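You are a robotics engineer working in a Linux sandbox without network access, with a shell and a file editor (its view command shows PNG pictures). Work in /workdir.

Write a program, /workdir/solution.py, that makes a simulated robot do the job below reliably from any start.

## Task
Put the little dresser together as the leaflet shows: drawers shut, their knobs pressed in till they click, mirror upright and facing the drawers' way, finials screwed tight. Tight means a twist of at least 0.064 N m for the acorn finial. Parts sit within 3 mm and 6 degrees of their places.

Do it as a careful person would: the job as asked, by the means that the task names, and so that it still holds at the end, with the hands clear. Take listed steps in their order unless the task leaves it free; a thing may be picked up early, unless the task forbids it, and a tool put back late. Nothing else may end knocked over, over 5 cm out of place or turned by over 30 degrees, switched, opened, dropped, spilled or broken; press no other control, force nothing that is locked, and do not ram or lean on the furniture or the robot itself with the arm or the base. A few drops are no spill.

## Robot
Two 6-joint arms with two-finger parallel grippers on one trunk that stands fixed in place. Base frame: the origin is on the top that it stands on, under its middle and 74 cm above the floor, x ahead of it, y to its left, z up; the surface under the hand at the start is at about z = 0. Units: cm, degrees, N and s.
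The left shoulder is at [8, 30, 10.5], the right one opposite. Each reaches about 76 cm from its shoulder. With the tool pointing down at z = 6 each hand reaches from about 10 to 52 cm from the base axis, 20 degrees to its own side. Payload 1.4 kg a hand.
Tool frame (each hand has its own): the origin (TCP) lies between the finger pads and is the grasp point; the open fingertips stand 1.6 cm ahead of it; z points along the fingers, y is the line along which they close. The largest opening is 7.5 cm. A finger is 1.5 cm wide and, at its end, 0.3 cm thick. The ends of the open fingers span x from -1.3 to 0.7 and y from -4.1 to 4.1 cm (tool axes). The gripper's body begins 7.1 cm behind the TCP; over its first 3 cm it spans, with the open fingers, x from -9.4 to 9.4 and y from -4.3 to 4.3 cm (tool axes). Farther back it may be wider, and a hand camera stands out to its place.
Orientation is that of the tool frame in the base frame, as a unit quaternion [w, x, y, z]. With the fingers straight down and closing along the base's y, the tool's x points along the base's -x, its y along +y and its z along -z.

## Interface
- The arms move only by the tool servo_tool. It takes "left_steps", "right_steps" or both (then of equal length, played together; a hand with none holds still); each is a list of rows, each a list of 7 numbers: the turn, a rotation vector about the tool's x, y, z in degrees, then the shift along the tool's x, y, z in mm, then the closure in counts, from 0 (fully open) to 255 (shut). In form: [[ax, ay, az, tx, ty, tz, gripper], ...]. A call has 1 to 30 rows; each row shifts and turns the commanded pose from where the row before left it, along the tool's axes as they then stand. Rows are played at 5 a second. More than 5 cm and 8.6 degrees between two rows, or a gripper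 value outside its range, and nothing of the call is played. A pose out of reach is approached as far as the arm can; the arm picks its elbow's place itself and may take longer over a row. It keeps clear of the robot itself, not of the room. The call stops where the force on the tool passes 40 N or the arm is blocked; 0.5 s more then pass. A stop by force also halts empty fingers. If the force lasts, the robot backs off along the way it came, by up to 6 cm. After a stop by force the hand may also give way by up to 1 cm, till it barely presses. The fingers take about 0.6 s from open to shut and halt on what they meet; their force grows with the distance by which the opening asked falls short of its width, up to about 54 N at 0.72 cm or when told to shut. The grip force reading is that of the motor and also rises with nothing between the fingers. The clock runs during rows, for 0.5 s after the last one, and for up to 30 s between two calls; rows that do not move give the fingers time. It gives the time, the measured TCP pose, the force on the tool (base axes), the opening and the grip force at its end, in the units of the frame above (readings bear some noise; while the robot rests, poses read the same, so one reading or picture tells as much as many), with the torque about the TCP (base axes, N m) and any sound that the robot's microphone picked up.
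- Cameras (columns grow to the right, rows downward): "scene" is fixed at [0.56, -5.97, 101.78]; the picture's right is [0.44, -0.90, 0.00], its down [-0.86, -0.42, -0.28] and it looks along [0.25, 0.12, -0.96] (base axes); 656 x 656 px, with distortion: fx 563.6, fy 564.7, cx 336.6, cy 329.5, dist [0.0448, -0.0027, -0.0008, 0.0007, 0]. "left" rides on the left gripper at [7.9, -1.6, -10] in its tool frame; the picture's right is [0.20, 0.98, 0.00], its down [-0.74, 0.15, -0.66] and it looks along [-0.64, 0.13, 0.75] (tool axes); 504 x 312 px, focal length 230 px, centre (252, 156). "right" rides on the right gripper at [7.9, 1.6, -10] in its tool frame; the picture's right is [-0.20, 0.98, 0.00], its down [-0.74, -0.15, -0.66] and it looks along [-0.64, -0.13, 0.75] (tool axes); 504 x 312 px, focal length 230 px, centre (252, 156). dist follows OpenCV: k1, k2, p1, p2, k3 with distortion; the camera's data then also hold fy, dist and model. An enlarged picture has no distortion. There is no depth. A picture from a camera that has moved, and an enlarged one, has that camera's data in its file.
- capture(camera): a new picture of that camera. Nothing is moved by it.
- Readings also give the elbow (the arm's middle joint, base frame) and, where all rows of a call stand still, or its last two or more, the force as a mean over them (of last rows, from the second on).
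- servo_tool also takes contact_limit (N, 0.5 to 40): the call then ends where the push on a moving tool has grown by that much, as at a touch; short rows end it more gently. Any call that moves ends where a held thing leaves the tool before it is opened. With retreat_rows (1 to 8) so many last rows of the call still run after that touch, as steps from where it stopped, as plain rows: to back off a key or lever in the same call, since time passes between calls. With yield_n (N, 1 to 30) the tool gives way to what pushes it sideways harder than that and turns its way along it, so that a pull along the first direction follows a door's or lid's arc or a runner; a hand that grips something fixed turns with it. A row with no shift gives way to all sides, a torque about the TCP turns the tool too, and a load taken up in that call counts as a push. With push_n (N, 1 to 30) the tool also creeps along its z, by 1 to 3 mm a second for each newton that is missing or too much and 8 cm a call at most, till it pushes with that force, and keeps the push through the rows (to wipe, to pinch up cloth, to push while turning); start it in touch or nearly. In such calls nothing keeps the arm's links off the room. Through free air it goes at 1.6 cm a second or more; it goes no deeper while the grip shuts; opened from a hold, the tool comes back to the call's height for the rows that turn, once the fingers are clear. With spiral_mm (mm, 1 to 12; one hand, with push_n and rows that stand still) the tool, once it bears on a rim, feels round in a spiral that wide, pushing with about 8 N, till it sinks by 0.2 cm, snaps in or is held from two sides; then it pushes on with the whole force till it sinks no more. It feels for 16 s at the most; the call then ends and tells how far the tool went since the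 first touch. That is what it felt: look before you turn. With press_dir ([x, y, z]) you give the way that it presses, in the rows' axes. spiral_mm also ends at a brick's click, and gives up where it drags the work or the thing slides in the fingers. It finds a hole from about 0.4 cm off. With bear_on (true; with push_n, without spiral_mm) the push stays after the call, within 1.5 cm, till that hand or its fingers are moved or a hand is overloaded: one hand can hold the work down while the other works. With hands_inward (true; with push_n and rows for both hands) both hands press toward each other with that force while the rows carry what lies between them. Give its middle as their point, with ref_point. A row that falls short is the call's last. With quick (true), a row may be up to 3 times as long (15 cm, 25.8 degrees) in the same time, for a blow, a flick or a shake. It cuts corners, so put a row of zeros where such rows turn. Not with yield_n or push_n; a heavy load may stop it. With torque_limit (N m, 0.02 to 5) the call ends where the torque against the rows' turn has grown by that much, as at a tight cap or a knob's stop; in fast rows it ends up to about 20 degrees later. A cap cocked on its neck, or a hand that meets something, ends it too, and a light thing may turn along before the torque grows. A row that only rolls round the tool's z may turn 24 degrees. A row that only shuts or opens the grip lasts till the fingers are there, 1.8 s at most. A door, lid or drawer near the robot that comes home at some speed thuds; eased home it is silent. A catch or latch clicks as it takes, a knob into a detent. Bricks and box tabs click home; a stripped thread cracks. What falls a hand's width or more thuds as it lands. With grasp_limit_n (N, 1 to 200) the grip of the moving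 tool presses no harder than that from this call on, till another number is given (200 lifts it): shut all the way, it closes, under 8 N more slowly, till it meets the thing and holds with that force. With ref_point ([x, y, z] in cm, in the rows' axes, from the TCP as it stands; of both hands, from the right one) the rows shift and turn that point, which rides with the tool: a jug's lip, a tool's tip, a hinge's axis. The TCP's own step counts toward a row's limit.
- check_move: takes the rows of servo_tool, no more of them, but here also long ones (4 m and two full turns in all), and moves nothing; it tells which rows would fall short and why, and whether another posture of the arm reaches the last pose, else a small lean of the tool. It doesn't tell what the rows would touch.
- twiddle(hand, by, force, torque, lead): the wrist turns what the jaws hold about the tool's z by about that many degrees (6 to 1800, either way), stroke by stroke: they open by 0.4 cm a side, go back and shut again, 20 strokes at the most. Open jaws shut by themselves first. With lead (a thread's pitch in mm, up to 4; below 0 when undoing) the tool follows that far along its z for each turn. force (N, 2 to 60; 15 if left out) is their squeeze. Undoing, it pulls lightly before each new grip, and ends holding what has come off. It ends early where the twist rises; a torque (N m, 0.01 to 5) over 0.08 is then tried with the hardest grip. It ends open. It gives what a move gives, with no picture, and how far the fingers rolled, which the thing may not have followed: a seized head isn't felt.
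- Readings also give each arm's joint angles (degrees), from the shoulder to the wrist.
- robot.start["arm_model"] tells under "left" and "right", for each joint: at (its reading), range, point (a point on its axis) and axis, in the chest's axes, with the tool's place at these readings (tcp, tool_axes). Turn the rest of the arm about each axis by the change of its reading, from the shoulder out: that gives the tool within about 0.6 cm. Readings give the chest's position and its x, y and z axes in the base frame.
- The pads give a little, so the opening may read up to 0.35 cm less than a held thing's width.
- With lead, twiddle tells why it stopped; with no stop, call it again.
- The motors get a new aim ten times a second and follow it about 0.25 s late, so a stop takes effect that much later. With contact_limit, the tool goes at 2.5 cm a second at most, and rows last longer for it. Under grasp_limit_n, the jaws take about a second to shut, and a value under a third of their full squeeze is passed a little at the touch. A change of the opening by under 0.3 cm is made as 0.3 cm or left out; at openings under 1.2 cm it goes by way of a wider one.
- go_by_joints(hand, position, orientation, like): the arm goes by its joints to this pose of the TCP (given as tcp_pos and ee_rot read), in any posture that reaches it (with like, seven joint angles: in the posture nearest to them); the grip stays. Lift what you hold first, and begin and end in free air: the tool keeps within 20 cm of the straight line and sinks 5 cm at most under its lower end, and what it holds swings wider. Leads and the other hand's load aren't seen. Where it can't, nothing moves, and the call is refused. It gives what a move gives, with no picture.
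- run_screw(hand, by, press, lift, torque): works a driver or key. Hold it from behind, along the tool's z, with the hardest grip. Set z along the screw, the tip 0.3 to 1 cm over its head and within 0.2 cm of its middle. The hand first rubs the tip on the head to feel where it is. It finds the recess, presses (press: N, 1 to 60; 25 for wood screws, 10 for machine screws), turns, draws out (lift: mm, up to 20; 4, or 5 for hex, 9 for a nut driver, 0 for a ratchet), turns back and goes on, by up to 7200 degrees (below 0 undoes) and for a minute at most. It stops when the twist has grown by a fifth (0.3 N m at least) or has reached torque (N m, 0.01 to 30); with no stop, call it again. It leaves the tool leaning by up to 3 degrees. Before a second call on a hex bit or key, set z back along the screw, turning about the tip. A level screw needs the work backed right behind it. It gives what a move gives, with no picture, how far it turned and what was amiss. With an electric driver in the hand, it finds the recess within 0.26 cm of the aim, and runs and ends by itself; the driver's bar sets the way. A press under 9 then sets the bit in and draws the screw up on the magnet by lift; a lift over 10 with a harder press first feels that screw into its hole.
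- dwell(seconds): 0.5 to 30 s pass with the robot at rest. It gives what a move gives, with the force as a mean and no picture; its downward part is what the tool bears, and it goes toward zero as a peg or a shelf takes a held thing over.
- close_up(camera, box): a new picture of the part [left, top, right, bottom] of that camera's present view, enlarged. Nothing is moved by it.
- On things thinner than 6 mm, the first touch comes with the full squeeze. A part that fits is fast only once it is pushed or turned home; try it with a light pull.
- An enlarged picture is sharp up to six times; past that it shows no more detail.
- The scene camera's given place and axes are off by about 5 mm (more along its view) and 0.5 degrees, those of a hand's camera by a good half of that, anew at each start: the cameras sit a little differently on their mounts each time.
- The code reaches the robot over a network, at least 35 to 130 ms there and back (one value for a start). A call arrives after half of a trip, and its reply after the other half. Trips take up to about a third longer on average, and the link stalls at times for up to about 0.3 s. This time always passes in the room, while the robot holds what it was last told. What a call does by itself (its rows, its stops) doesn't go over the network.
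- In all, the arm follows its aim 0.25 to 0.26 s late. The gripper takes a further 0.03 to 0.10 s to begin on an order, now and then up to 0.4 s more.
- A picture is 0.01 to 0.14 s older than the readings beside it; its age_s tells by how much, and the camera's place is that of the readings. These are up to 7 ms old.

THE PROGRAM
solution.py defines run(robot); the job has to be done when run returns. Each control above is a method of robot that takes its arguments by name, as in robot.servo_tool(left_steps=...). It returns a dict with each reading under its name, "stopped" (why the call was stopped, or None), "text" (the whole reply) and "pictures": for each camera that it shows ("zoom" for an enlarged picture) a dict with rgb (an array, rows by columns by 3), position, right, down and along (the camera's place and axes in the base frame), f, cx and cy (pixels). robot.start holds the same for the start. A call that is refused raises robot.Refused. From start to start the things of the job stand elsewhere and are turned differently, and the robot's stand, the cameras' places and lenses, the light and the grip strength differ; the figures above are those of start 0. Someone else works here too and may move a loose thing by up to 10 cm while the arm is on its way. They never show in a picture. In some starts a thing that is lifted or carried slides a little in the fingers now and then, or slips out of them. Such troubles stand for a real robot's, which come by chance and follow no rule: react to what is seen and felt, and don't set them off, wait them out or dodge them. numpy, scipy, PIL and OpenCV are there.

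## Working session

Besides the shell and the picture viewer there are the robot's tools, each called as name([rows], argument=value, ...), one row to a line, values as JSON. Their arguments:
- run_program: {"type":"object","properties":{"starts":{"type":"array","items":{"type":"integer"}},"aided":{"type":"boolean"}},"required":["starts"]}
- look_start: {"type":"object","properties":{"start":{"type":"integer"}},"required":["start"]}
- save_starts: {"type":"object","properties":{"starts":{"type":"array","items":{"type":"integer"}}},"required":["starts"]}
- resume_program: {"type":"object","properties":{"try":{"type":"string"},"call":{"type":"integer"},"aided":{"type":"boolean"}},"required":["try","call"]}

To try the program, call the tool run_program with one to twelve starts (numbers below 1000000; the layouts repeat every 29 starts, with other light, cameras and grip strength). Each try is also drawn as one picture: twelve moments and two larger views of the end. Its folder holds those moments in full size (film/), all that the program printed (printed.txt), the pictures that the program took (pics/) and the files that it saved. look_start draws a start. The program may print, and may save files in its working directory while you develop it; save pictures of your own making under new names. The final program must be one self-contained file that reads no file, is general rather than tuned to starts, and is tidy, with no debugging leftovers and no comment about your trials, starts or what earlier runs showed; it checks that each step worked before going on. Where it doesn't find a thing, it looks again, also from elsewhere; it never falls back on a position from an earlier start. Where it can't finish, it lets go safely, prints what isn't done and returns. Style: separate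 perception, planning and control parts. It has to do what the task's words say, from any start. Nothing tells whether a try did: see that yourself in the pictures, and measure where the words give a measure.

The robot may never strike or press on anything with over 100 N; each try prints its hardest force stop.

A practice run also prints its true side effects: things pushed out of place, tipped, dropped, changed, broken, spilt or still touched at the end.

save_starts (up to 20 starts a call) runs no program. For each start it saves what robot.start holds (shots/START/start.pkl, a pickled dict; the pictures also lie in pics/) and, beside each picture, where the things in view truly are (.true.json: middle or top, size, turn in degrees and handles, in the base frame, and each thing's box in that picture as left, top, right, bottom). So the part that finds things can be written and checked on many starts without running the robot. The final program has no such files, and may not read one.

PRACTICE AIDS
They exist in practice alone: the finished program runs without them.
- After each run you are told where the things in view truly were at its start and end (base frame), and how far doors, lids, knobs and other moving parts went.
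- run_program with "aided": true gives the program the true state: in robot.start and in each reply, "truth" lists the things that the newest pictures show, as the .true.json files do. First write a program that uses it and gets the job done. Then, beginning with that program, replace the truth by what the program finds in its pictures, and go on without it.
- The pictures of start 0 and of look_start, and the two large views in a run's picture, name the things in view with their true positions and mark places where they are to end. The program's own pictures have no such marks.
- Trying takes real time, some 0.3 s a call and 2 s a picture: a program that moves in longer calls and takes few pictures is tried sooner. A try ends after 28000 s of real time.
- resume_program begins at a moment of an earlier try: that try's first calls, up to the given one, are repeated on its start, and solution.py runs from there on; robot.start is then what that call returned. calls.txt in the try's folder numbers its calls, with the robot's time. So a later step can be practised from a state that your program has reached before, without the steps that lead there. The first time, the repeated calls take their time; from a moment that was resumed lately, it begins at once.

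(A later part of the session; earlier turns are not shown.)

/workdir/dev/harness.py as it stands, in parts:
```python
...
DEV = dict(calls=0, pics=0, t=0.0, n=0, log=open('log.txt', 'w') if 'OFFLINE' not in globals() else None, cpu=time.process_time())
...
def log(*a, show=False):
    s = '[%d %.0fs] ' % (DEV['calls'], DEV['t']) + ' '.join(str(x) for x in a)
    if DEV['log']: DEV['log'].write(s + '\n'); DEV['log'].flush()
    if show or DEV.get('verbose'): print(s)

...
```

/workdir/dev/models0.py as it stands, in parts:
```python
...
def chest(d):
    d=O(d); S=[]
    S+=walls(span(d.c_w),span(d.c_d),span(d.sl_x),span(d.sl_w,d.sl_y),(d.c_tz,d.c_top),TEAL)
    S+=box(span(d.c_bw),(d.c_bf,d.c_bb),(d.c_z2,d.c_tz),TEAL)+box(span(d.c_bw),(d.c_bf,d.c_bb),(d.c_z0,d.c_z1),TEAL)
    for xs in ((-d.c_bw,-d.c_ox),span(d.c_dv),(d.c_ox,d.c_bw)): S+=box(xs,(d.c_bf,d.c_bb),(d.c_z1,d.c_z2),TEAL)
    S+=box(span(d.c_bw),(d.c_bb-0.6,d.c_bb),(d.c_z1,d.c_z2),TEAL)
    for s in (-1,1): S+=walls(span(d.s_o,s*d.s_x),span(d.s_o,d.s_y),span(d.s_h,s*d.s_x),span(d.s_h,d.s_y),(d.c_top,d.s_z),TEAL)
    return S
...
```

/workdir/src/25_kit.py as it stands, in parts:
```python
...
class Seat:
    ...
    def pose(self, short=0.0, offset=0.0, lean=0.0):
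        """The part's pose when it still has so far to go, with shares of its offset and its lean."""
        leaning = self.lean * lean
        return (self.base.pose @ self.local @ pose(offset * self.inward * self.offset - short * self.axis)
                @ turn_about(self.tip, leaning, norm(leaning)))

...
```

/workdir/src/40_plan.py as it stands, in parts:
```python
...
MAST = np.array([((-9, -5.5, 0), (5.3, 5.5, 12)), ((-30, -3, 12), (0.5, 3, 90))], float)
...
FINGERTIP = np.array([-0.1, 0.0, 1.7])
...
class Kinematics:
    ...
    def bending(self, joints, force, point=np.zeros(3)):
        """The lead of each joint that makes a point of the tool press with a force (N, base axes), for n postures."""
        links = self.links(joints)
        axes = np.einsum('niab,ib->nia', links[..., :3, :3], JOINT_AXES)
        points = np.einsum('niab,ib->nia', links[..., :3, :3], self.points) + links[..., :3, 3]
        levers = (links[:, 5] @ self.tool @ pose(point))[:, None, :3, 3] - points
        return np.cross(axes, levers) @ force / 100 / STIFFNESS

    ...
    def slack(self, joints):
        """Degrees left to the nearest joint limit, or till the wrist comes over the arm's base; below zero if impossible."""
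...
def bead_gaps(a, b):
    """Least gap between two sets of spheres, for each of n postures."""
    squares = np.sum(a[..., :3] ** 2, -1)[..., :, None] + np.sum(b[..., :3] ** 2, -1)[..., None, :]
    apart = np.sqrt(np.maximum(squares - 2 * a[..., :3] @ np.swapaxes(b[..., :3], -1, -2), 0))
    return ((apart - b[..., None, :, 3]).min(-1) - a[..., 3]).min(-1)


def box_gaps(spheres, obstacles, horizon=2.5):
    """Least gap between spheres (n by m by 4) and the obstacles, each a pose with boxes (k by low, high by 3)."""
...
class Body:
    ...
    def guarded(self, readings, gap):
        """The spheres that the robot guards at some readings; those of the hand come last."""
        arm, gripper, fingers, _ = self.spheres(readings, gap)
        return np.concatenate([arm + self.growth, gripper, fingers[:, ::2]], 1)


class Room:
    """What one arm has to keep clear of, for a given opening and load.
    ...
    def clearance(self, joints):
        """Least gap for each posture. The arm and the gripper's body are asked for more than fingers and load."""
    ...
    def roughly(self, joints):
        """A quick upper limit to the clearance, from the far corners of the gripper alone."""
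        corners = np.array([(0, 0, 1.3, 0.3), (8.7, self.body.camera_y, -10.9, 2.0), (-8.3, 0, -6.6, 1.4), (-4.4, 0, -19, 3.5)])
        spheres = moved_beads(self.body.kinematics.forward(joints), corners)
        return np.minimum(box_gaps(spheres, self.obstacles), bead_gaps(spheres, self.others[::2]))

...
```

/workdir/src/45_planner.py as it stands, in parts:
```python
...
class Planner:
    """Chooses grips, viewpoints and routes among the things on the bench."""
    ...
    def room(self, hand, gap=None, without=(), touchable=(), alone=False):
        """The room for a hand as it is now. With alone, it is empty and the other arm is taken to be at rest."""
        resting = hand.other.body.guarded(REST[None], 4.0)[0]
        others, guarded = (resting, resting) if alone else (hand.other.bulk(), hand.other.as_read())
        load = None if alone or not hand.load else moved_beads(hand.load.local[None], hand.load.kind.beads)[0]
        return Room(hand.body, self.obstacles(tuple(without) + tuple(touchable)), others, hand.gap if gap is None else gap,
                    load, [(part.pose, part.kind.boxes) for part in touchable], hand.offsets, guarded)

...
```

```bash
cd /workdir; cat src/45_planner.py
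```

```text
LIFT = 3.2
REST = np.array([0.0, -28.0, 22.0, -24.0, 0.0, 0.0])

# The table, the arms' foot plates and the wall in the base frame; what stands behind the board in its frame.
FURNITURE = np.vstack([MAST, [((-30, -90, -9), (110, 90, 0)), ((1, 20, 0), (9.5, 40, 0.5)), ((1, -40, 0), (9.5, -20, 0.5)),
                              ((-30, 45, 0), (110, 90, 90))]])
BACKDROP = np.array([((-50, 15.8, 0), (-10, 40, 11.5))]
                    + [((-12, 15.8 + step, 0), (48, 40, 2.67 * (step + 1))) for step in range(10)], float)
# The room in which the hung mirror's lower half swings, in the chest's frame.
MIRROR_SWING = np.array([((-6.7, -0.3, CHEST_TOP), (6.7, 4.5, 14.0)), ((-6.7, 0.6, 14.0), (6.7, 3.6, 17.0))])


class Choice:
    """A hand, a grip, and the part's poses when it is taken and when it is let go."""

    def __init__(self, score, hand, grip, start, end):
        self.score, self.hand, self.grip, self.start, self.end = score, hand, grip, start, end


def best_of(choices):
    return max(choices, key=lambda choice: choice.score, default=None)


class Planner:
    """Chooses grips, viewpoints and routes among the things on the bench."""

    SPARE = 1.4

    def __init__(self, bench):
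        self.bench, self.hands, self.failures = bench, bench.link.hands, []

    def failed(self, hand, tools):
        """How often things have gone wrong for a hand at about each of some poses of its tool."""
        return sum((np.linalg.norm(tools[..., :3, 3] - tool[:3, 3], axis=-1) < 2)
                   & (np.sum(tools[..., :3, :3] * tool[:3, :3], (-1, -2)) > 1 + 2 * np.cos(np.radians(14)))
                   for other, tool in self.failures if other is hand)

    def obstacles(self, without=()):
        bench, held = self.bench, [hand.load for hand in self.hands]
        found = [(np.eye(4), FURNITURE), (bench.board.pose, BACKDROP)]
        if not bench.chest.known:
            found.append((bench.board.pose, np.array([((-18, -17, 0), (18, 15, 9.5))], float)))
        if bench.mirror.parent is bench.chest and bench.mirror not in without:
            found.append((bench.chest.pose, MIRROR_SWING))
        return found + [(part.pose, part.kind.boxes) for part in bench.known() if part not in without and part not in held]

    def room(self, hand, gap=None, without=(), touchable=(), alone=False):
        """The room for a hand as it is now. With alone, it is empty and the other arm is taken to be at rest."""
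        resting = hand.other.body.guarded(REST[None], 4.0)[0]
        others, guarded = (resting, resting) if alone else (hand.other.bulk(), hand.other.as_read())
        load = None if alone or not hand.load else moved_beads(hand.load.local[None], hand.load.kind.beads)[0]
        return Room(hand.body, self.obstacles(tuple(without) + tuple(touchable)), others, hand.gap if gap is None else gap,
                    load, [(part.pose, part.kind.boxes) for part in touchable], hand.offsets, guarded)

    def rate(self, hand, part, grips, frames, present=False, ample=0.6, least=3.0):
        """How well each grip suits each of some poses of the part; below zero, not at all.

        Present, it lies there now. Ample is the gap wished for, least the slack needed; below zero, the tool may lean."""
        tools = np.array(frames)[None] @ np.array([grip.tool for grip in grips]).reshape(-1, 1, 4, 4)
        slack = hand.slack(tools)
        widths = np.broadcast_to(np.array([grip.width for grip in grips])[:, None], slack.shape)
        scores = np.full(slack.shape, -99.0)
        for width in np.unique(widths):
            chosen = (widths == width) & (slack > least) & (tools[..., 2, 2] < 0.1)
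            if chosen.any():
                room = self.room(hand, width + self.SPARE, alone=True, without=[part] * (not present or part.kind.turned))
                gaps = room.clearance(hand.reach(tools[chosen]))
                if present:
                    fingers = moved_beads(tools[chosen], finger_beads(width - PAD_GIVE))
                    gaps = np.minimum(gaps, box_gaps(fingers, self.obstacles([part])))
                scores[chosen] = np.where(gaps > ample / 10, 3 + 0.6 * np.minimum(gaps / ample, 1) + np.minimum(slack[chosen], 15) / 30, -99)
        far = np.linalg.norm(tools[..., :2, 3] - hand.kinematics.points[0, :2], axis=-1)
        scores -= part.kind.turned * tools[..., 2, 1] ** 2 + 0.15 * (1 + tools[..., 2, 2]) + far / 60
        return scores - 1.4 * self.failed(hand, tools)

    @staticmethod
    def spun(part, frame, lying):
        """The poses that are as good as a given one. A turned part that lies is taken from its sides."""
        if not part.kind.turned:
            return [frame]
        if not lying or abs(frame[2, 2]) > 0.9:
            return [frame @ turn(EZ, spin) for spin in range(0, 360, 15)]
        level = np.degrees(np.arctan2(frame[2, 1], frame[2, 0]))
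        return [frame @ turn(EZ, level + half + lean) for half in (0, 180) for lean in (0, -15, 15, -30, 30)]

    def takings(self, hand, part, grips, start=None):
        """Those grips with which a hand can take and lift a part where it lies, or at a start; with their scores and poses."""
        starts = self.spun(part, part.pose if start is None else start, True)
        scores = self.rate(hand, part, grips, starts, start is None)
        usable = np.flatnonzero(scores.max(1) > 0)
        lifted = self.rate(hand, part, [grips[i] for i in usable], shift(z=LIFT + 0.6) @ starts, ample=1.6, least=-2.0)
        return {grips[i]: (row.max(), starts[row.argmax()]) for i, row in zip(usable, np.minimum(scores[usable], lifted)) if row.max() > 0}

    def endings(self, hand, part, grips, ends, setting_down=False):
        """Each of the grips that suits all of some poses of a part, with its score and the last of those poses."""
        variants = [self.spun(part, end, setting_down) for end in ends]
        least = 7.0 if part.kind is FINIAL and not setting_down else 3.0
        total = np.min([self.rate(hand, part, grips, frames, least=least) for frames in variants], 0)
        return [(grips[index], total[index, variant], variants[-1][variant]) for index, variant in zip(*np.nonzero(total > 0))]

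    @staticmethod
    def paired(hand, takings, endings, liking=None):
        """Choices that join a taking with an ending. Liking rates the tool's last pose; far below zero, it rules it out."""
        choices = [Choice(score + takings[grip][0] - grip.cost + (liking(end @ grip.tool) if liking else 0), hand, grip, takings[grip][1], end)
                   for grip, score, end in endings if grip in takings]
        return [choice for choice in choices if choice.score > -9]

    def choose(self, part, ends, hands, liking=None):
        """The best way to take a part from where it lies through other poses, if any, with one grip; or None."""
        choices = []
        for hand in hands:
            takings = self.takings(hand, part, part.kind.grips)
            endings = self.endings(hand, part, list(takings), ends) if ends else [(grip, *found) for grip, found in takings.items()]
            choices += self.paired(hand, takings, endings, liking)
        return best_of(choices)

    def pick_corner(self, hand, seat):
        """Lets that corner of a held part lead which suits the arm best."""
        def ease(lean):
            seat.lean = lean
            tool = seat.tool(seat.depth + 0.6, 1, 1)
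            return hand.slack(tool) + 5 * min(room.clearance(hand.kinematics.solve(tool))[0], 1)

        room = self.room(hand, alone=True)
        seat.lean = max([seat.lean * (a, b, 1) for a in (1, -1) for b in (1, -1)], key=ease)

    def go_on(self, hand, ends, liking=None, setting_down=False):
        """The best way for a hand to bring its load through some poses with the grip that it has; or None."""
        grip = copy.copy(hand.load.kind.grips[0])
        grip.tool, grip.width = inverse(hand.load.local), hand.gap + 0.1
        return best_of(self.paired(hand, {grip: (0, None)}, self.endings(hand, hand.load, [grip], ends, setting_down), liking))

    def drop_off(self, hand):
        """Where a hand can set its load down with the grip that it has; or None."""
        for places in self.places(hand.load):
            choice = best_of(filter(None, (self.go_on(hand, [shift(z=3) @ place, place], None, True) for place in places)))
            if choice:
                return choice.end
        return None

    def swing(self, hand, finial, gap):
        """The widest clockwise swing of a hand about a finial, as poses of the tool about the middle of its head."""
        room, head, best = self.room(hand, gap, without=[finial], alone=True), apply(finial.pose, finial.kind.head), []
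        for tilt in (45, 52, 60):
            poses = np.array([turn(EZ, -spin) @ Grip(np.zeros(3), EY, -tilt, 1.0, 0, 0).tool for spin in range(0, 360, 5)])
            joints = hand.kinematics.solve(pose(head) @ poses)
            free = (hand.slack(pose(head) @ poses) > 7) & (np.abs(joints[:, 4]) < 70)
            free[free] = room.clearance(joints[free]) > 0.3
            for start in np.flatnonzero(free & ~np.roll(free, 1)):
                best = max(best, list(np.roll(poses, -start, 0)[:np.argmin(np.roll(free, -start))]), key=len)
        return best

    def places(self, part, zones=()):
        """Lists of poses in which a part can be set down outside some zones: in its holders, then on each open spot."""
        bench, kind = self.bench, part.kind
        others = [(other.pose, other.kind.boxes) for other in bench.known() if other not in (part, bench.board)]
        spots = sorted(itertools.product((0, -6, 6, -13, 13, -20, 20, -27, 27, -33, 33), (-12.5, -7, -1, 5, 11)),
                       key=lambda spot: abs(spot[0]) + 0.6 * spot[1])
        groups = [([home for other, home, *_ in KIT if other is kind and kind is not POST], 0.5, others)]
        groups += [([shift(x, y, BOARD_TOP) @ attitude for attitude in kind.headings(45)], 2.4,
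                    others + [(bench.board.pose, BOARD.boxes[1:])]) for x, y in spots]
        for homes, margin, obstacles in groups:
            frames = bench.board.pose @ np.reshape(homes, (-1, 4, 4))
            spheres = moved_beads(frames, kind.beads)
            free = (box_gaps(spheres, obstacles) > margin) & (box_gaps(spheres, zones) > 0) & bench.support(spheres[..., :3]).all(1)
            yield [frame for frame in frames[free] if np.max(distance(frame, part.pose) / np.array([1, 20])) > 1]

    def station(self, part, ends=None, hands=(), liking=None, zones=()):
        """How to move a part to a place outside some zones, from which one of some hands can bring it to its ends; or None."""
        kind = part.kind
        here = {hand: self.takings(hand, part, kind.grips + kind.rough_grips) for hand in self.hands}
        there = {hand: self.endings(hand, part, kind.grips, ends) for hand in hands}
        for places in self.places(part, zones) if any(here.values()) else []:
            choices = []
            for place in places:
                first = best_of(choice for hand, takings in here.items() for choice in self.paired(
                    hand, takings, self.endings(hand, part, list(takings), [shift(z=3) @ place, place], True)))
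                second = first and best_of(choice for hand, endings in there.items() for choice in self.paired(
                    hand, self.takings(hand, part, list({ending[0]: 0 for ending in endings}), place), endings, liking))
                if second or first and not hands:
                    first.score += second.score if second else 0
                    choices.append(first)
            if choices:
                return best_of(choices)
        return None

    def sweep(self, part):
        """A hand, and two poses of its shut fingers that push a lying finial to where it is easier to take; or None."""
        turns = np.array([tool_at((0, 0, 0), heading, tilt) @ turn(EZ, roll) @ pose(-FINGERTIP)
                          for heading in range(0, 360, 20) for tilt in range(0, 41, 10) for roll in range(0, 360, 30)])
        best = (0, None)
        for hand, way in itertools.product(self.hands, [turn(EZ, yaw)[:3, 0] for yaw in range(0, 360, 30)]):
            track = np.c_[part.middle + np.outer(np.arange(1, 6), way), np.full(5, 0.9)]
            places = [part.middle + along * way - 0.45 * EZ for along in (-2.8, -0.8, 1.2, 3.2)]
            tools = np.array([pose(place) @ turns for place in places + [places[0] + 2 * EZ, places[2] + 2 * EZ]])
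            tools, room = tools[:, hand.slack(tools).min(0) > 4], self.room(hand, 0.0, without=[part], alone=True)
            if tools.size and box_gaps(track[None], room.obstacles)[0] > 0 and bead_gaps(track, hand.spheres()[0][:2]) > 0:
                gaps = np.array([room.clearance(joints) for joints in hand.kinematics.solve(tools)])
                scores = (gaps.min(0) > 0.15) * (1 + gaps[4:].min(0))
                if scores.max() > 0:
                    grips = sum(len(self.takings(taker, part, part.kind.grips, pose(5 * way) @ part.pose)) for taker in self.hands)
                    best = max(best, (scores.max() + np.log1p(grips), (hand, tools[[0, 3], scores.argmax()])), key=lambda entry: entry[0])
        return best[1]

    def vantage(self, hand, points, spheres=np.zeros((2, 0, 4)), **wishes):
        """A posture, clear of some spheres, from which a hand's camera sees some points; or None."""
        target, kinematics = np.mean(points, 0), hand.kinematics
        bearing = np.degrees(np.arctan2(*(target - kinematics.points[0])[1::-1]))
        turns = np.array([turn(EZ, bearing + heading) @ turn(EX, lean) @ tool_at((0, 0, 0), 0, tilt)
                          for heading in range(-120, 121, 15) for lean in (-30, 0, 30) for tilt in range(-30, 61, 15)])
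        spots = apply(hand.camera.local, [far * unit((right, down, 1)) for far in (18, 22, 27, 34)
                                          for right in (-0.5, 0, 0.5) for down in (-0.38, -0.15)])
        tools = np.repeat(turns, len(spots), 0)
        tools[:, :3, 3] = target - np.einsum('nab,mb->nma', turns[:, :3, :3], spots).reshape(-1, 3)
        joints = np.vstack([hand.posture, kinematics.solve(tools)])
        moves = np.abs(joints - hand.posture).max(1)
        return self._best_view(hand, self.room(hand), joints, 0.15 * (moves < 0.1) - moves / 300, points, spheres, **wishes)

    def brace(self, hand, seat, spheres, force, blind=2.0, across=None):
        """A posture in which a hand's shut fingers bear on the chest's top and its camera sees a seat.

        For a seat in the front, the fingers stand behind it, so that a push there cannot turn the chest."""
        chest, frontal = self.bench.chest, abs(seat.way_in[2]) < 0.5
        line = apply(inverse(chest.pose), seat.entry)[0] * frontal
        spots = [(line + aside, y, CHEST_TOP) for aside in (0, -2.5, 2.5, -5, 5, -8, 8, -10, 10) for y in (-3.5, -1.5, 0.3, 3.4, 4.5)
                 if abs(line + aside) < (10.5 if y < -1 or y > 4 else 6) and (frontal or y < -1)]
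        turns = [turn(EZ, heading) @ turn(EX, lean) @ tool_at((0, 0, 0), 0, tilt) for heading in range(0, 360, 15)
                 for lean in range(-30, 31, 10) for tilt in range(-30, 31, 10)]
        tools = np.array([chest.pose @ pose(spot) @ turned @ pose(-FINGERTIP) for spot in spots for turned in turns])
        joints = hand.kinematics.solve(tools)
        scores = -0.3 * frontal * np.repeat(np.abs(np.array(spots)[:, 0] - line), len(turns)) - 4 * (1 + tools[:, 2, 2])
        scores -= 1.4 * self.failed(hand, tools)
        scores[hand.slack(tools) < 9] = np.nan
        room = self.room(hand, 0.0, touchable=[chest])
        room.force = -force * EZ
        return self._best_view(hand, room, joints, scores, seat.landmarks(), spheres, across, seat.way_in if frontal else None, blind)

    def _best_view(self, hand, room, joints, scores, points, spheres, across=None, toward=None, blind=9.0):
        """Of some postures with their scores, the free one with the best view of some points.

        The view is better near, at right angles to the directions across and along toward. Blind is the cost of none at all."""
        points, kinematics = np.asarray(points), hand.kinematics
        room.others, room.guarded = np.vstack([room.others, spheres[0]]), np.vstack([room.guarded, spheres[1]])
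        usable = (kinematics.slack(joints) > 3) & (np.abs(joints[:, 0]) < 100) & (joints[:, 1] > -35) & np.isfinite(scores)
        usable[usable] = room.roughly(joints[usable]) > 1.8
        joints, scores = joints[usable], scores[usable]
        tools = kinematics.forward(joints)
        cameras = tools @ hand.camera.local
        rays = points.mean(0) - cameras[:, :3, 3]
        far, rays = np.linalg.norm(rays, axis=1), unit(rays)
        right, down, ahead = np.einsum('nab,nma->bnm', cameras[:, :3, :3], points - cameras[:, None, :3, 3])
        outside = (np.abs(right) > 0.8 * ahead) | (np.abs(down + 0.2 * ahead) > 0.36 * ahead)
        scores = scores - far / 14 - blind * outside.mean(1)
        scores -= 0 if across is None else 1.5 * np.sum((rays @ unit(np.atleast_2d(across)).T) ** 2, 1)
        scores += 0 if toward is None else 1.5 * rays @ unit(toward)
        order, best = np.argsort(-scores)[:1500], (-np.inf, None)
        screens, fingers = np.vstack([*hand.other.spheres(), spheres[0]]), finger_beads(room.gap)
        for batch in np.array_split(order, len(order) // 80 + 1):
            if len(batch) and scores[batch[0]] > best[0]:
                for index in batch[room.clearance(joints[batch]) > 1.6][::2]:
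                    if scores[index] > best[0]:
                        hiding = np.vstack([screens, moved_beads(tools[index, None], fingers)[0]])
                        best = max(best, (scores[index] + 2.5 * (self._seen(cameras[index, :3, 3], points, hiding) - 1), index))
        return None if best[1] is None else joints[best[1]]

    def _seen(self, eye, points, screens):
        """The share of the points that nothing hides from an eye."""
        far, rays = np.linalg.norm(points - eye, axis=1), unit(points - eye)
        standing = [part for part in self.bench.known() if part not in [hand.load for hand in self.hands]]
        return np.mean(np.minimum(cast(standing, eye, rays)[0] + 0.5, screened(screens, eye, rays)) > far)

    def work_zones(self, route):
        """The room that the chest sweeps along a route, and that the hands need round it at the end."""
        frames = [self.bench.chest.pose] + route
        return [(frame, np.array([((-12.3, -6.6, -1), (12.3, 6.6, 9))])) for frame in frames[::2]] + [
            (frames[-1], np.array([((-14.5, -17.5, -1), (14.5, 8.5, 9))]))]

    def chest_route(self):
        """Poses that lead the chest, clear of the kit, to where both arms can work on it; none if it is there."""
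        bench, board = self.bench, self.bench.board.pose
        local = inverse(board) @ bench.chest.pose
        now = np.r_[local[:2, 3], yaw_of(local)]
        ahead = float(np.clip(apply(inverse(board), (35, board[1, 3], 0))[1], -3, 7))
        outline = np.array([(x, y, 1.5, 0) for x in np.linspace(-11.4, 11.4, 17) for y in np.linspace(-5.7, 5.7, 9)
                            if abs(x) > 11 or abs(y) > 5.5])
        obstacles = [(part.pose, part.kind.boxes) for part in bench.known() if bench.board in part.chain()]

        def frames(states):
            return np.array([board @ flat(x, y, BOARD_TOP, yaw) for x, y, yaw in states])

        def leg(a, b):
            return list(np.linspace(a, b, int(max(norm(b[:2] - a[:2]) / 0.7, abs(b[2] - a[2]) / 4)) + 2)[1:])

        def cramped(states):
            return 10 * np.sum(1.2 - box_gaps(moved_beads(frames(states), outline), obstacles, 1.2))

        def unhandy(state):
            return 0.3 * abs(state[0]) + cramped([state])

        goal = min((np.array([x, ahead, 0.0]) for x in (0, -1, -2, -3)), key=unhandy)
        if abs(now[2]) < 6 and abs(now[0] - goal[0]) < 2 and -0.8 < now[1] - goal[1] < 2 and unhandy(now) < unhandy(goal) + 1.5:
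            return []
        routes = []
        for yaw in {0.0, 360.0 * np.sign(now[2]) * (abs(now[2]) > 140)}:
            for x, y in itertools.product((-3, -1.5, 0, 1.5), (-3, 0, 3)):
                for share in (0.0, 0.4):
                    marks = [now, np.r_[x, y, now[2] + share * (yaw - now[2]) / 2], np.r_[x, y, yaw - share * (yaw - now[2]) / 2],
                             np.r_[goal[:2], yaw]]
                    routes.append(sum((leg(a, b) for a, b in zip(marks, marks[1:])), []))
            routes.append(leg(now, np.r_[goal[:2], yaw]))
        return list(frames(min(routes, key=lambda states: len(states) + 2 * cramped(states[::2]))))

    def drag(self, route):
        """The hand and grip that can lead the chest farthest along a route, with the poses that it reaches."""
        chest, best = self.bench.chest, (0, None)
        grips = [grip for grip in chest.kind.grips if grip.tool[2, 2] < -0.999 and grip.tool[2, 3] > 9.3]
        for hand, grip in itertools.product(self.hands, grips):
            tools = np.array([chest.pose] + route) @ grip.tool
            gaps = self.room(hand, grip.width + self.SPARE, without=[chest], alone=True).clearance(hand.kinematics.solve(tools))
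            slack = hand.slack(tools)
            count = int(np.argmin(np.r_[(gaps > 1.0) & (slack > 5), False])) - 1
            score = count + min(gaps[:count + 1].min(initial=9), 3) / 6 + min(slack[:count + 1].min(initial=40), 40) / 80
            if count > 0 and score > best[0]:
                best = score, Choice(score, hand, grip, chest.pose, route[:count])
        return best[1]
```

```bash
cd /workdir; cat src/50_control.py; sed -n 1,60p src/40_plan.py; grep S14 -A0 /tmp/a.txt /tmp/b.txt | cut -c1-300; grep -A12 "^S14" /tmp/a.txt /tmp/b.txt | cut -c1-260
```

```text
# ======================================================================================================
# Control: moving soft arms exactly
# ======================================================================================================


class Trouble(Exception):
    """A step did not work."""


class Barred(Trouble):
    """There is no free way for an arm."""


class Blocked(Trouble):
    """The robot has cut a move short."""


class Guarded(Blocked):
    """The robot has cut a move short to keep clear of itself."""


class Offsets:
    """How far the true joint angles lie from their readings, in a state of posture, travel and push.

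    A Gaussian process with shares for the joints' zeros, the arm's footing, bending, play and give under load."""

    ZEROS, BENDING, PLAY, GIVE = np.array([1.5, 1.5, 1.5, 1.5, 1.5, 2.0]), 0.33, 0.13, 0.07
    FOOTING = np.r_[0.65, 0.65, 0.5, np.radians([0.5, 0.5, 0.5])]

    def __init__(self, kinematics):
        self.kinematics, self.samples, self.rest = kinematics, [], np.zeros(6)

    def state(self, joints, travel, push):
        """Rows of joint values: the three given, then what each error of the footing amounts to."""
        lever = pose(self.kinematics.points[0] - self.kinematics.forward(joints)[:3, 3])
        footing = np.linalg.lstsq(self.kinematics.jacobian(joints), twist_matrix(lever) * self.FOOTING, rcond=1e-3)[0]
        return np.vstack([joints, travel, push, footing.T])

    def _kernel(self, a, b):
        apart = a[:, None, :3] - b[None, :, :3]
        near = np.exp(-0.5 * np.sum((apart[:, :, 0] / (35, 30, 30, 35, 35, 70)) ** 2, 2))
        values = self.ZEROS ** 2 + self.BENDING ** 2 * near[..., None] + self.PLAY ** 2 * np.exp(-np.abs(apart[:, :, 1]) / 1.5)
        values += self.GIVE ** 2 * a[:, None, 2] * b[None, :, 2] * np.exp(-np.abs(apart[:, :, 2]) / 6)
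        blocks = np.einsum('abi,ij->aibj', values, np.eye(6)) + np.einsum('aki,bkj->aibj', a[:, 3:], b[:, 3:])
        return blocks.reshape(6 * len(a), 6 * len(b))

    def predict(self, state):
        mean, prior = self.rest - self.GIVE * state[2], self._kernel(state[None], state[None])
        if not self.samples:
            return mean, prior
        cross = self._kernel(state[None], self.states)
        return mean + cross @ self.weights, prior - cross @ self.precision @ cross.T

    def at(self, tools):
        """The shares of the zeros and the footing, at true poses of the tool."""
        if not self.samples:
            return np.zeros(np.shape(tools)[:-2] + (6,))
        weights, solve = self.weights.reshape(-1, 6), self.kinematics.solve
        error = self.FOOTING * np.einsum('bkj,bj->k', self.states[:, 3:], weights)
        undoing = turn_about(self.kinematics.points[0], error[3:], -np.degrees(norm(error[3:]))) @ pose(-error[:3])
        footing = np.nan_to_num(wrap(solve(tools) - solve(undoing @ tools)))
        return self.rest + self.ZEROS ** 2 * weights.sum(0) + np.clip(footing, -12, 12)

    def learn(self, state, before, after):
        """Keeps what a picture added, given the mean and covariance before and after it."""
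        (mean, cov), (new_mean, new_cov) = before, after
        information = np.linalg.inv(new_cov) - np.linalg.inv(cov)
        pull = np.linalg.solve(new_cov, new_mean) - np.linalg.solve(cov, mean) + information @ (self.GIVE * state[2])
        fading = np.linalg.inv(np.eye(6) + information * 0.03 ** 2)
        information, pull = fading @ information, fading @ pull
        if self.samples and norm(self.samples[-1][0][:3] - state[:3]) < 0.3:
            _, earlier, earlier_pull = self.samples.pop()
            information, pull = information + earlier, pull + earlier_pull
        self.samples.append((state, information, pull))
        if len(self.samples) > 30:
            postures = np.array([sample[0][0] for sample in self.samples])
            self.samples.pop(int(np.argmin([np.abs(postures[i + 1:] - postures[i]).max(1).min() for i in range(26)])))
        self.states, information = np.array([s[0] for s in self.samples]), block_diag(*[s[1] for s in self.samples])
        gain = np.linalg.inv(np.eye(len(information)) + information @ self._kernel(self.states, self.states))
        self.weights, self.precision = gain @ np.concatenate([s[2] for s in self.samples]), gain @ information
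        self.rest = self.rest + new_mean - self.predict(state)[0]


class Leads:
    """How far a command has to run ahead of each joint: its sag, and its friction in the way that it moves."""

    def __init__(self):
        self.values = np.c_[np.zeros(6), (0.4, 0.75, 0.9, 1.0, 0.8, 0.85)]
        self.cov = np.tile(np.diag([0.5 ** 2, 0.2 ** 2]), (6, 1, 1))

    @property
    def friction(self):
        return self.values[:, 1]

    def lead(self, ways):
        return self.values[:, 0] + self.friction * ways

    def unsettle(self, degrees):
        self.cov[:, 0, 0] += degrees ** 2

    def learn(self, joint, way, lead):
        row = np.array([1.0, way])
        gain = self.cov[joint] @ row / (row @ self.cov[joint] @ row + 0.15 ** 2)
        self.values[joint] += gain * np.clip(lead - row @ self.values[joint], -1.5, 1.5)
        self.cov[joint] -= np.outer(gain, row @ self.cov[joint]) - np.diag([0.05 ** 2, 0.02 ** 2])


class Link:
    """The robot's calls. Every reply brings both hands up to date."""

    def __init__(self, robot):
        self.robot, self.sounds = robot, []
        self.left, self.right = self.hands = [Hand(self, side, robot.start) for side in ('left', 'right')]

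    def call(self, name, **arguments):
        try:
            reply = getattr(self.robot, name)(**arguments)
        except self.robot.Refused as refusal:
            raise Trouble(f'{name} was refused: {refusal}') from refusal
        for hand in self.hands:
            hand.read(reply)
        self.sounds += re.findall(r'\w+', str(reply.get('heard') or '').lower())
        return reply

    def heard(self, *words):
        return any(word in self.sounds for word in words)

    def picture(self, camera, box=None):
        if box is None:
            return self.call('capture', camera=camera)['pictures'][camera]
        return self.call('close_up', camera=camera, box=[float(side) for side in box])['pictures']['zoom']

    def play(self, commands, **options):
        """Plays lists of commanded postures, one for each hand that moves."""
        aims = {hand: hand.aims(postures) for hand, postures in commands.items()}
        count = max(len(poses) for poses in aims.values())
        for start in range(0, count - 1, 30):
            chunks = {hand: (poses + poses[-1:] * count)[start:min(start + 31, count)] for hand, poses in aims.items()}
            reply = self.call('servo_tool', **{hand.side + '_steps': hand.rows(poses) for hand, poses in chunks.items()}, **options)
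            short = re.search(r'row (\d+): ([^;]*); short by ([\d.]+) cm and ([\d.]+) deg', str(reply.get('text', '')))
            for hand, poses in chunks.items():
                hand.command = poses[-1]
                hand.locate()
                if reply.get('stopped'):
                    hand.aim_anew(hand.kinematics.forward(hand.joints))
                elif short and 'meet' in short[2]:
                    ends = poses[int(short[1]) - 1:int(short[1]) + 1]
                    missing = np.max(np.array(short.groups()[2:], float) / np.maximum(distance(*ends), 1e-3))
                    hand.aim_anew(blend(*ends, 1 - min(missing, 1)))
                elif short:
                    hand.aim_anew(hand.command if np.abs(hand.push).max() < 5 else hand.kinematics.forward(hand.joints))
            if reply.get('stopped'):
                raise Blocked(f'a move was stopped: {reply["stopped"]}')
            if short and ('meet' in short[2] or float(short[3]) > 1):
                raise Guarded(f'a move was cut short: {short[2]}')


class Hand:
    """One arm. Postures and poses that it is given are true ones; it allows for its offsets, sag and friction."""

    def __init__(self, link, side, start):
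        self.link, self.side = link, side
        self.kinematics = Kinematics(start['arm_model'][side], np.array(start['chest position']))
        self.offsets, self.leads, self.travel, self.closure = Offsets(self.kinematics), Leads(), np.zeros(6), 0
        self.joints = self.kinematics.from_readings(start[side + '_joint angles'])
        self.node, self.gap, self.load = Node(side + ' hand'), None, None
        self.command, self.bracing, self.bent = self.kinematics.forward(self.joints), None, np.zeros(6)
        self.read(start)
        self.camera = Node(side + ' camera', inverse(self.command) @ camera_pose(start['pictures'][side]), parent=self.node)
        self.camera.doubt(0.2, 0.3)
        self.body = Body(self.kinematics, self.camera.local[1, 3])

    @property
    def other(self):
        return self.link.right if self is self.link.left else self.link.left

    @property
    def pose(self):
        return self.node.pose

    @property
    def posture(self):
        return self.joints + self.offset

    def read(self, reply):
        if self.side + '_joint angles' not in reply:
            return
        joints = self.kinematics.from_readings(reply[self.side + '_joint angles'])
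        gap = float(reply[self.side + '_finger_gap'])
        if gap != self.gap:
            self.gap, self.node.shape = gap, finger_shape(gap)
        self.travel = self.travel + np.abs(joints - self.joints)
        self.joints = joints
        self.locate()

    @property
    def push(self):
        """By how much each joint's command leads beyond what friction explains."""
        lead = np.nan_to_num(self.kinematics.solve(self.command) - self.joints - self.leads.lead(0))
        return lead - np.clip(lead, -self.leads.friction, self.leads.friction)

    @property
    def held_back(self):
        """Whether the tool trails its command by more than it does in free air."""
        lag = self.kinematics.jacobian(self.posture) @ self.push
        return np.abs(self.push).max() > 3.5 and (norm(lag[:3]) > 2.0 or norm(lag[3:]) > np.radians(3.5))

    @property
    def state(self):
        return self.offsets.state(self.joints, self.travel, self.push)

    def locate(self):
        self.offset, self.offset_cov = self.offsets.predict(self.state)
        self.node.local = self.kinematics.forward(self.posture)
        jacobian = self._tool_jacobian()
        self.node.cov = jacobian @ self.offset_cov @ jacobian.T

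    def distrust(self):
        """Widens the doubt about its pose, until the next reading."""
        self.offset_cov, self.node.cov = 6 * self.offset_cov, 6 * self.node.cov

    def _tool_jacobian(self):
        axes = self.pose[:3, :3].T
        return block_diag(axes, axes) @ self.kinematics.jacobian(self.posture)

    def learn(self, cov):
        """Takes in the pose that a fit has given the hand's node."""
        back = np.linalg.inv(self._tool_jacobian())
        after = self.offset + back @ difference(self.kinematics.forward(self.posture), self.pose), back @ cov @ back.T
        self.offsets.learn(self.state, (self.offset, self.offset_cov), after)
        self.locate()

    def reach(self, tool):
        """The posture for a pose of the tool, or the nearest that the joints allow; likewise for a list of poses."""
        tools = np.reshape(tool, (-1, 4, 4))
        return self.kinematics.nearest(tools, self.offsets.at(tools)).reshape(np.shape(tool)[:-2] + (6,))

    def slack(self, tools):
        """Degrees left to the nearest joint limit at some poses of the tool."""
        joints = self.kinematics.solve(tools)
        return np.fmin(self.kinematics.slack(joints - self.offsets.at(tools)), joints[..., 2] - ELBOW_RANGE[0] + 2)

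    def spheres(self):
        """The arm with the gripper's body, and the fingers."""
        arm, gripper, fingers, _ = self.body.spheres(self.posture[None], self.gap)
        return np.vstack([arm[0], gripper[0]]), fingers[0]

    def as_read(self):
        """The spheres that the robot guards: where it takes the arm to be, and where that is commanded."""
        postures = np.array([self.joints] + [self.kinematics.solve(self.command)] * bool(self.push.any()))
        return self.body.guarded(postures, self.gap).reshape(-1, 4)

    def bulk(self):
        """Spheres that fill all of it, with its load."""
        arm, fingers = self.spheres()
        load = moved_beads(self.load.pose[None], self.load.kind.beads)[0, ::3] if self.load else np.zeros((0, 4))
        return np.vstack([arm, fingers[::2], load])

    def aims(self, postures):
        """Commanded poses, from the present one through some postures, at most a row apart."""
        aims, stops = [self.command], self.kinematics.stops
        for goal in self.kinematics.forward(np.clip(np.atleast_2d(postures), stops[:, 0] + 0.3, stops[:, 1] - 0.3)):
            cm, degrees = distance(aims[-1], goal)
            aims += [blend(aims[-1], goal, share) for share in np.linspace(0, 1, int(max(cm / 4.8, degrees / 8.4)) + 2)[1:]]
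        return aims

    def rows(self, aims):
        steps = [difference(a, b) for a, b in zip(aims, aims[1:])]
        return [np.r_[np.degrees(step[3:]), 10 * step[:3]].tolist() + [self.closure] for step in steps]

    def aim_anew(self, command):
        """Gives the command as a whole pose, for the robot has changed it on the way."""
        self.command = command
        self.locate()
        self.leads.unsettle(1.0)
        orientation = np.roll(Rotation.from_matrix(command[:3, :3]).as_quat(), 1)
        with contextlib.suppress(Trouble):
            self.link.call('go_by_joints', hand=self.side, position=command[:3, 3].tolist(), orientation=orientation.tolist())

    def bending(self, force, point):
        """The lead of each joint that makes the tool press with a force at a point (base frame)."""
        return self.kinematics.bending(self.posture, force, apply(inverse(self.pose), point))[0]

    def commands(self, postures):
        """Commands that make the joints pass through true postures, and the way that each joint moves."""
        shares = np.linspace(0, 1, len(postures))[:, None]
        moved = np.abs(np.diff(np.vstack([self.posture, postures]), axis=0)).sum(0)
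        offsets = self.offsets.at(self.kinematics.forward(postures)) + self.offset - self.offsets.at(self.pose)
        final = self.offsets.predict(self.offsets.state(postures[-1] - offsets[-1], self.travel + moved, self.push))[0]
        aims = postures - offsets - shares * (final - offsets[-1])
        padded = np.vstack([self.joints, aims, aims[-1]])
        ways = np.clip((padded[2:] - padded[:-2]) / 0.02, -1, 1) * (moved > 0.1)
        ways[-1] = ways[max(len(ways) - 2, 0)]
        staying = np.clip(self.kinematics.solve(self.command), *(self.joints + self.leads.lead(way) for way in (-0.6, 0.6)))
        return np.where(moved > 0.1, aims + self.leads.lead(ways), staying), ways

    def follow(self, way, pace=1.0, free=True):
        """Goes along a list of postures. A move through free air also teaches the leads."""
        postures = paced(self.kinematics, np.vstack([self.posture, way]), pace)
        commands, ways = self.commands(postures)
        start, wanted, self.bent = self.joints, postures[-1] - self.posture, np.zeros(6)
        self.link.play({self: np.vstack([commands, commands[-1]])})
        if free and self.held_back:
            self.aim_anew(self.kinematics.forward(self.joints + self.leads.lead(0)))
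            raise Blocked(f'something holds the {self.side} arm back')
        if free:
            self.leads.unsettle(min(0.4, 0.1 + 0.01 * norm(self.joints - start)))
            steady = np.all(ways[-4:] * ways[-1] > 0.5, 0) & (np.abs(wanted) > 0.1)
            for joint in np.flatnonzero(steady):
                self.leads.learn(joint, np.sign(ways[-1, joint]), commands[-1, joint] - self.joints[joint])

    def line(self, *tools):
        """Postures along straight lines through tool poses."""
        line = [self.pose]
        for tool in tools:
            cm, degrees = distance(line[-1], tool)
            line += [blend(line[-1], tool, share) for share in np.linspace(0, 1, int(max(cm, degrees / 4)) + 2)[1:]]
        way = self.reach(line[1:])
        if not np.isfinite(way).all() or distance(self.kinematics.forward(way[-1]), tools[-1])[0] > 1.5:
            raise Trouble('a pose is out of reach')
        return way

    def glide(self, *tools, pace=0.25, free=True):
        self.follow(self.line(*tools), pace, free)

    def settle(self, tool, point=None, tolerance=0.08, tries=4):
        """Glides to a pose, and again while a point that rides with the tool (base frame, as it will lie) is off."""
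        local = np.zeros(3) if point is None else apply(inverse(tool), point)
        for _ in range(tries):
            if norm(apply(self.pose, local) - apply(tool, local)) < tolerance and distance(self.pose, tool)[1] < 1.2:
                break
            self.glide(tool)

    def pressing(self, tool, force, point, sway=0.0, rows=8):
        """Commands that go to a pose while the push at a point grows to a force. Sway circles it sideways."""
        shares = np.linspace(0, 1, rows + 1)[1:]
        across = unit(np.cross(force, (0.8, 0.1, 0.6)))
        angles, radii = np.arange(rows) * np.radians(55), sway * np.minimum(np.minimum(3 * shares, 6 * (1 - shares)), 1)
        circle = radii[:, None] * (np.outer(np.cos(angles), across) + np.outer(np.sin(angles), np.cross(unit(force), across)))
        tools = [pose(aside) @ blend(self.pose, tool, min(2 * share, 1)) for aside, share in zip(circle, shares)]
        before, self.bent = self.bent, self.bending(force, point)
        return self.commands(self.reach(tools))[0] + before + np.outer(shares, self.bent - before)

    def press(self, *arguments, **options):
        commands = self.pressing(*arguments, **options)
        self.link.play({self: np.vstack([commands, commands[-1]])})

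    def easing(self):
        """Commands that take the push off every joint."""
        now, slack, self.bent = self.kinematics.solve(self.command), self.joints + self.leads.lead(0), np.zeros(6)
        return np.linspace(now, slack, int(np.abs(slack - now).max() / 2.5) + 3)[1:]

    def relax(self):
        self.link.play({self: self.easing()})

    def set_gap(self, gap, force=None):
        """Opens or shuts the fingers, pressing no harder than force."""
        self.closure = int(np.clip(round((1 - (gap + 0.04) / OPEN) * 255), 0, 255)) if gap > 0 else 255
        options = {} if force is None else {'grasp_limit_n': force}
        self.link.play({self: [self.kinematics.solve(self.command)] * 2}, **options)

# ======================================================================================================
# Planning: kinematics, clearances and paths
# ======================================================================================================

DOWN = pose(axes=np.diag([-1.0, 1.0, -1.0]))
JOINTS = [0, 1, 3, 4, 5, 6]
SQUARE = np.array([0.0, 0.0, 90.0, 90.0, 90.0, 0.0])
JOINT_AXES = np.array([EZ, EY, EY, EY, EX, EZ])
STIFFNESS = np.radians([80.0, 80.0, 80.0, 10.0, 10.0, 10.0])
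ELBOW_RANGE = (-68.0, 75.0)
OPEN, PAD_GIVE = 7.5, 0.35
MAST = np.array([((-9, -5.5, 0), (5.3, 5.5, 12)), ((-30, -3, 12), (0.5, 3, 90))], float)
FEET = np.array([((1, y - 10, 0), (9, y + 10, 6.5)) for y in (-30, 30)], float)
FINGERTIP = np.array([-0.1, 0.0, 1.7])


def tool_at(position, heading, tilt=0.0):
    """Tool pose with the fingers down, then raised by tilt toward heading. The camera is on the other side."""
    return pose(position) @ turn(EZ, heading) @ turn(EY, -tilt) @ DOWN


class Kinematics:
    """One arm. Joint angles are counted from the square posture, about the axes JOINT_AXES.

    Stops bound what is commanded. Limits bound what is planned; they keep the elbow from stretching out or folding up."""

    def __init__(self, model, chest):
        at, points, axes = (np.array(model[key], float)[JOINTS] for key in ('at', 'point', 'axis'))
        motion, self.points, self.signs = np.eye(4), np.zeros((6, 3)), np.zeros(6)
        for i in range(6):
            self.points[i] = apply(motion, points[i]) + chest
            self.signs[i] = np.sign(motion[:3, :3] @ axes[i] @ JOINT_AXES[i])
            motion = motion @ turn_about(points[i], axes[i], SQUARE[i] - at[i])
        self.points[:, 1] = self.points[0, 1]
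        self.points[4, 0] = self.points[5, 0] = self.points[3, 0]
        self.tool = pose(apply(motion, model['tcp']) + chest) @ DOWN
        self.tool[1, 3] = self.points[0, 1]
        self.stops = np.sort((np.array(model['range'], float)[JOINTS] - SQUARE[:, None]) * self.signs[:, None], 1)
        self.limits = self.stops.copy()
        self.limits[2], self.stops[2] = ELBOW_RANGE, np.add(ELBOW_RANGE, (-5, 1))

    def from_readings(self, angles):
        return (np.array(angles, float)[JOINTS] - SQUARE) * self.signs

    def links(self, joints):
        """For postures (n by 6), the motion of each link from the square posture (n by 6 by 4 by 4)."""
        joints = np.radians(np.atleast_2d(joints))
        steps = np.tile(np.eye(4), (len(joints), 6, 1, 1))
        for i, axis in enumerate(JOINT_AXES.argmax(1)):
            a, b = (axis + 1) % 3, (axis + 2) % 3
            steps[:, i, a, a] = steps[:, i, b, b] = np.cos(joints[:, i])
            steps[:, i, b, a], steps[:, i, a, b] = np.sin(joints[:, i]), -np.sin(joints[:, i])
            steps[:, i, :3, 3] = self.points[i] - steps[:, i, :3, :3] @ self.points[i]
            if i:
                steps[:, i] = steps[:, i - 1] @ steps[:, i]
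        return steps

    def forward(self, joints):
        tools = self.links(joints)[:, 5] @ self.tool
/tmp/a.txt:S14 [0 0s] TIGHT right 0.1 ['travel', 'watch', '<genexpr>', 'inspect', 'locate']
/tmp/a.txt:S14 [0 0s] TIGHT right 0.1 ['travel', 'watch', '<genexpr>', 'inspect', 'locate']
/tmp/a.txt-[2 9s] MOVE finial right [[13.0, 1.0], [34.0, -11.0]]
/tmp/a.txt-[16 41s] TIGHT right 0.3 ['let_go', 'set_down', 'move', 'move', 'clear']
/tmp/a.txt-[115 266s] MOVE knob left [[-32.0, -8.0], [-32.0, 1.0]]
/tmp/a.txt-[262 643s] MOVE finial right [[33.0, -12.0], [-1.0, -11.0]]
/tmp/a.txt-[286 701s] TIGHT left 0.4 ['close_on', 'take', 'take']
/tmp/a.txt-[345 847s] SWEEP [ 11.7  -28.8    1.21] ('right', [[12.8, -31.5, 2.1], [12.8, -25.5, 2.1]], [[-16.0, 9.0, 48.0, -18.0, -10.0, -48.0], [2.0, 8.0, 50.0, -18.0, 1.0, -62.0]]) 2.8s
/tmp/a.txt-[352 873s] SWEEP [ 11.7  -24.6    1.21] ('right', [[12.8, -27.5, 2.1], [12.8, -21.5, 2.1]], [[22.0, 4.0, 49.0, -16.0, 14.0, 73.0], [36.0, 9.0, 43.0, -18.0, 22.0, 61.0]]) 3.0s
/tmp/a.txt-[361 909s] MOVE finial right [[26.0, -18.0], [0.0, -11.0]]
/tmp/a.txt-[375 936s] TIGHT right 0.2 ['let_go', 'set_down', 'move', 'move', 'pick_up']
/tmp/a.txt-[467 1184s] end pics 170 cpu 40 wall 40
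/tmp/a.txt-S16 [18 36s] TIGHT right 0.0 ['travel', 'brace', 'hold_chest', 'put_drawer', 'attempt']
/tmp/a.txt-[95 217s] MOVE knob left [[-32.0, -8.0], [-32.0, 1.0]]
```

```bash
cd /workdir/dev; cat > y6.py <<'EOF'
_bv=Planner._best_view
def bv(self,hand,room,joints,scores,points,spheres,*a,**k):
    r=_bv(self,hand,room,joints,scores,points,spheres,*a,**k)
    if room.force is not None:
        K=hand.kinematics
        u=(K.slack(joints)>3)&(np.abs(joints[:,0])<100)&(joints[:,1]>-35)&np.isfinite(scores); n0=u.sum()
        u[u]=room.roughly(joints[u])>1.8; J=joints[u]
        c=np.concatenate([room.clearance(j) for j in np.array_split(J,len(J)//200+1)])
        g=Room._guard; Room._guard=lambda s,r: np.full(len(r),9.)
        c0=np.concatenate([room.clearance(j) for j in np.array_split(J,len(J)//200+1)]); Room._guard=g
        i=np.argmax(c); rd=J[i:i+1]; 
        sp=hand.body.guarded(rd+K.bending(rd,room.force,FINGERTIP),0); sp0=hand.body.guarded(rd,0)
        log('BRACE',r is not None,self.bench.chest.pose[:2,3],n0,len(J),'>1.6:',(c>1.6).sum(),'>1.0',(c>1.0).sum(),'noguard',(c0>1.6).sum(),'best %.2f'%c.max(),J[i].round(),'two-arm',bead_gaps(sp,room.guarded),bead_gaps(sp0,room.guarded),'mast',box_gaps(sp,[(np.eye(4),MAST)]),show=True)
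        DEV['nb']=DEV.get('nb',0)+1
    return r
Planner._best_view=bv
LAST='knob2'
EOF
python3 mock.py y6.py 11 27 2>&1 | grep -E "BRACE|^S" | cut -c1-250 > /tmp/a.txt & python3 mock.py y6.py 12 0 2>&1 | grep -E "BRACE|^S" | cut -c1-250; wait; cat /tmp/a.txt
```

```text
S12 [28 63s] BRACE True [35.01  2.04] 9956 1556 >1.6: 4 >1.0 14 noguard 21 best 2.20 [ 25.  23.  -6. -23.  29.  77.] two-arm [2.42] [3.57] mast [2.5]
[59 137s] BRACE True [35.01  2.04] 8862 682 >1.6: 77 >1.0 153 noguard 109 best 2.20 [ 38.  35. -21. -25.   8. -99.] two-arm [2.17] [3.25] mast [2.5]
[91 210s] BRACE True [35.01  2.04] 9956 2768 >1.6: 24 >1.0 49 noguard 554 best 2.06 [  30.   28.  -15.  -14.    0. -106.] two-arm [2.9] [2.43] mast [2.5]
[127 282s] BRACE True [35.01  2.04] 8862 2662 >1.6: 648 >1.0 824 noguard 1176 best 2.20 [ 32.  19.   6. -42.  25. -37.] two-arm [7.35] [3.23] mast [2.5]
[150 331s] BRACE True [35.01  2.04] 6487 1085 >1.6: 101 >1.0 216 noguard 116 best 2.09 [-38. -16.  45. -67.  17.  70.] two-arm [2.21] [2.43] mast [2.5]
[175 398s] BRACE True [35.01  2.04] 6487 1074 >1.6: 9 >1.0 71 noguard 128 best 1.80 [-66.  14.  14. -47.  25. -57.] two-arm [4.78] [2.23] mast [2.5]
[199 462s] BRACE True [35.01  2.04] 6487 2556 >1.6: 472 >1.0 789 noguard 507 best 2.20 [-53.   0.  27. -55.  16. -45.] two-arm [4.64] [3.64] mast [2.5]
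[285 688s] BRACE True [35.01  2.04] 5875 300 >1.6: 22 >1.0 43 noguard 22 best 1.89 [ 45.  -5.  32. -54.  17. 103.] two-arm [4.04] [2.19] mast [2.5]
[362 881s] BRACE True [35.01  2.04] 6487 348 >1.6: 37 >1.0 61 noguard 37 best 2.07 [-39. -16.  44. -67. -17. -69.] two-arm [5.99] [2.74] mast [2.5]
S0 [18 34s] BRACE True [35.   3.8] 9487 1312 >1.6: 2 >1.0 7 noguard 11 best 1.88 [  29.   28.  -14.  -14.    0. -104.] two-arm [1.86] [3.11] mast [2.5]
[52 114s] BRACE True [35.   3.8] 8302 532 >1.6: 35 >1.0 99 noguard 48 best 1.98 [ 39.  35. -20. -39.  27.   9.] two-arm [1.77] [2.73] mast [2.5]
[100 229s] BRACE True [35.   3.8] 9487 2497 >1.6: 8 >1.0 28 noguard 425 best 2.06 [  32.   31.  -19.  -12.    0. -107.] two-arm [2.9] [2.52] mast [2.5]
[140 322s] BRACE True [35.   3.8] 8302 2381 >1.6: 541 >1.0 714 noguard 995 best 2.20 [ 35.  21.   2. -42.  24. -39.] two-arm [7.21] [3.19] mast [2.5]
[165 378s] BRACE True [35.   3.8] 6725 1083 >1.6: 99 >1.0 208 noguard 111 best 2.09 [-36. -19.  47. -66.  16.  68.] two-arm [2.29] [2.51] mast [2.5]
[192 450s] BRACE True [35.   3.8] 5569 2956 >1.6: 1143 >1.0 1599 noguard 1155 best 2.20 [ 43.  20.  -0. -28.  30.  92.] two-arm [6.95] [6.16] mast [2.5]
[218 515s] BRACE True [35.   3.8] 6725 2581 >1.6: 475 >1.0 787 noguard 513 best 2.20 [-51.  -3.  30. -55.  16. -46.] two-arm [4.58] [3.62] mast [2.5]
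[286 700s] BRACE True [35.   3.8] 5569 306 >1.6: 24 >1.0 46 noguard 24 best 1.92 [ 47.  -2.  29. -55.  16. 102.] two-arm [4.2] [2.28] mast [2.5]
[346 853s] BRACE True [35.   3.8] 6725 370 >1.6: 45 >1.0 79 noguard 49 best 2.07 [-37. -18.  46. -66. -18. -70.] two-arm [7.03] [3.52] mast [2.5]
S11 [18 34s] BRACE False [35.    2.24] 9854 1568 >1.6: 0 >1.0 2 noguard 0 best 1.10 [ 22.  27.  -9. -29.  34.  35.] two-arm [1.67] [2.97] mast [2.5]
S27 [18 35s] BRACE False [34.79  1.33] 10182 1471 >1.6: 0 >1.0 3 noguard 1 best 1.55 [ 21.  17.   8. -37.  19. -95.] two-arm [1.96] [2.83] mast [2.5]
```

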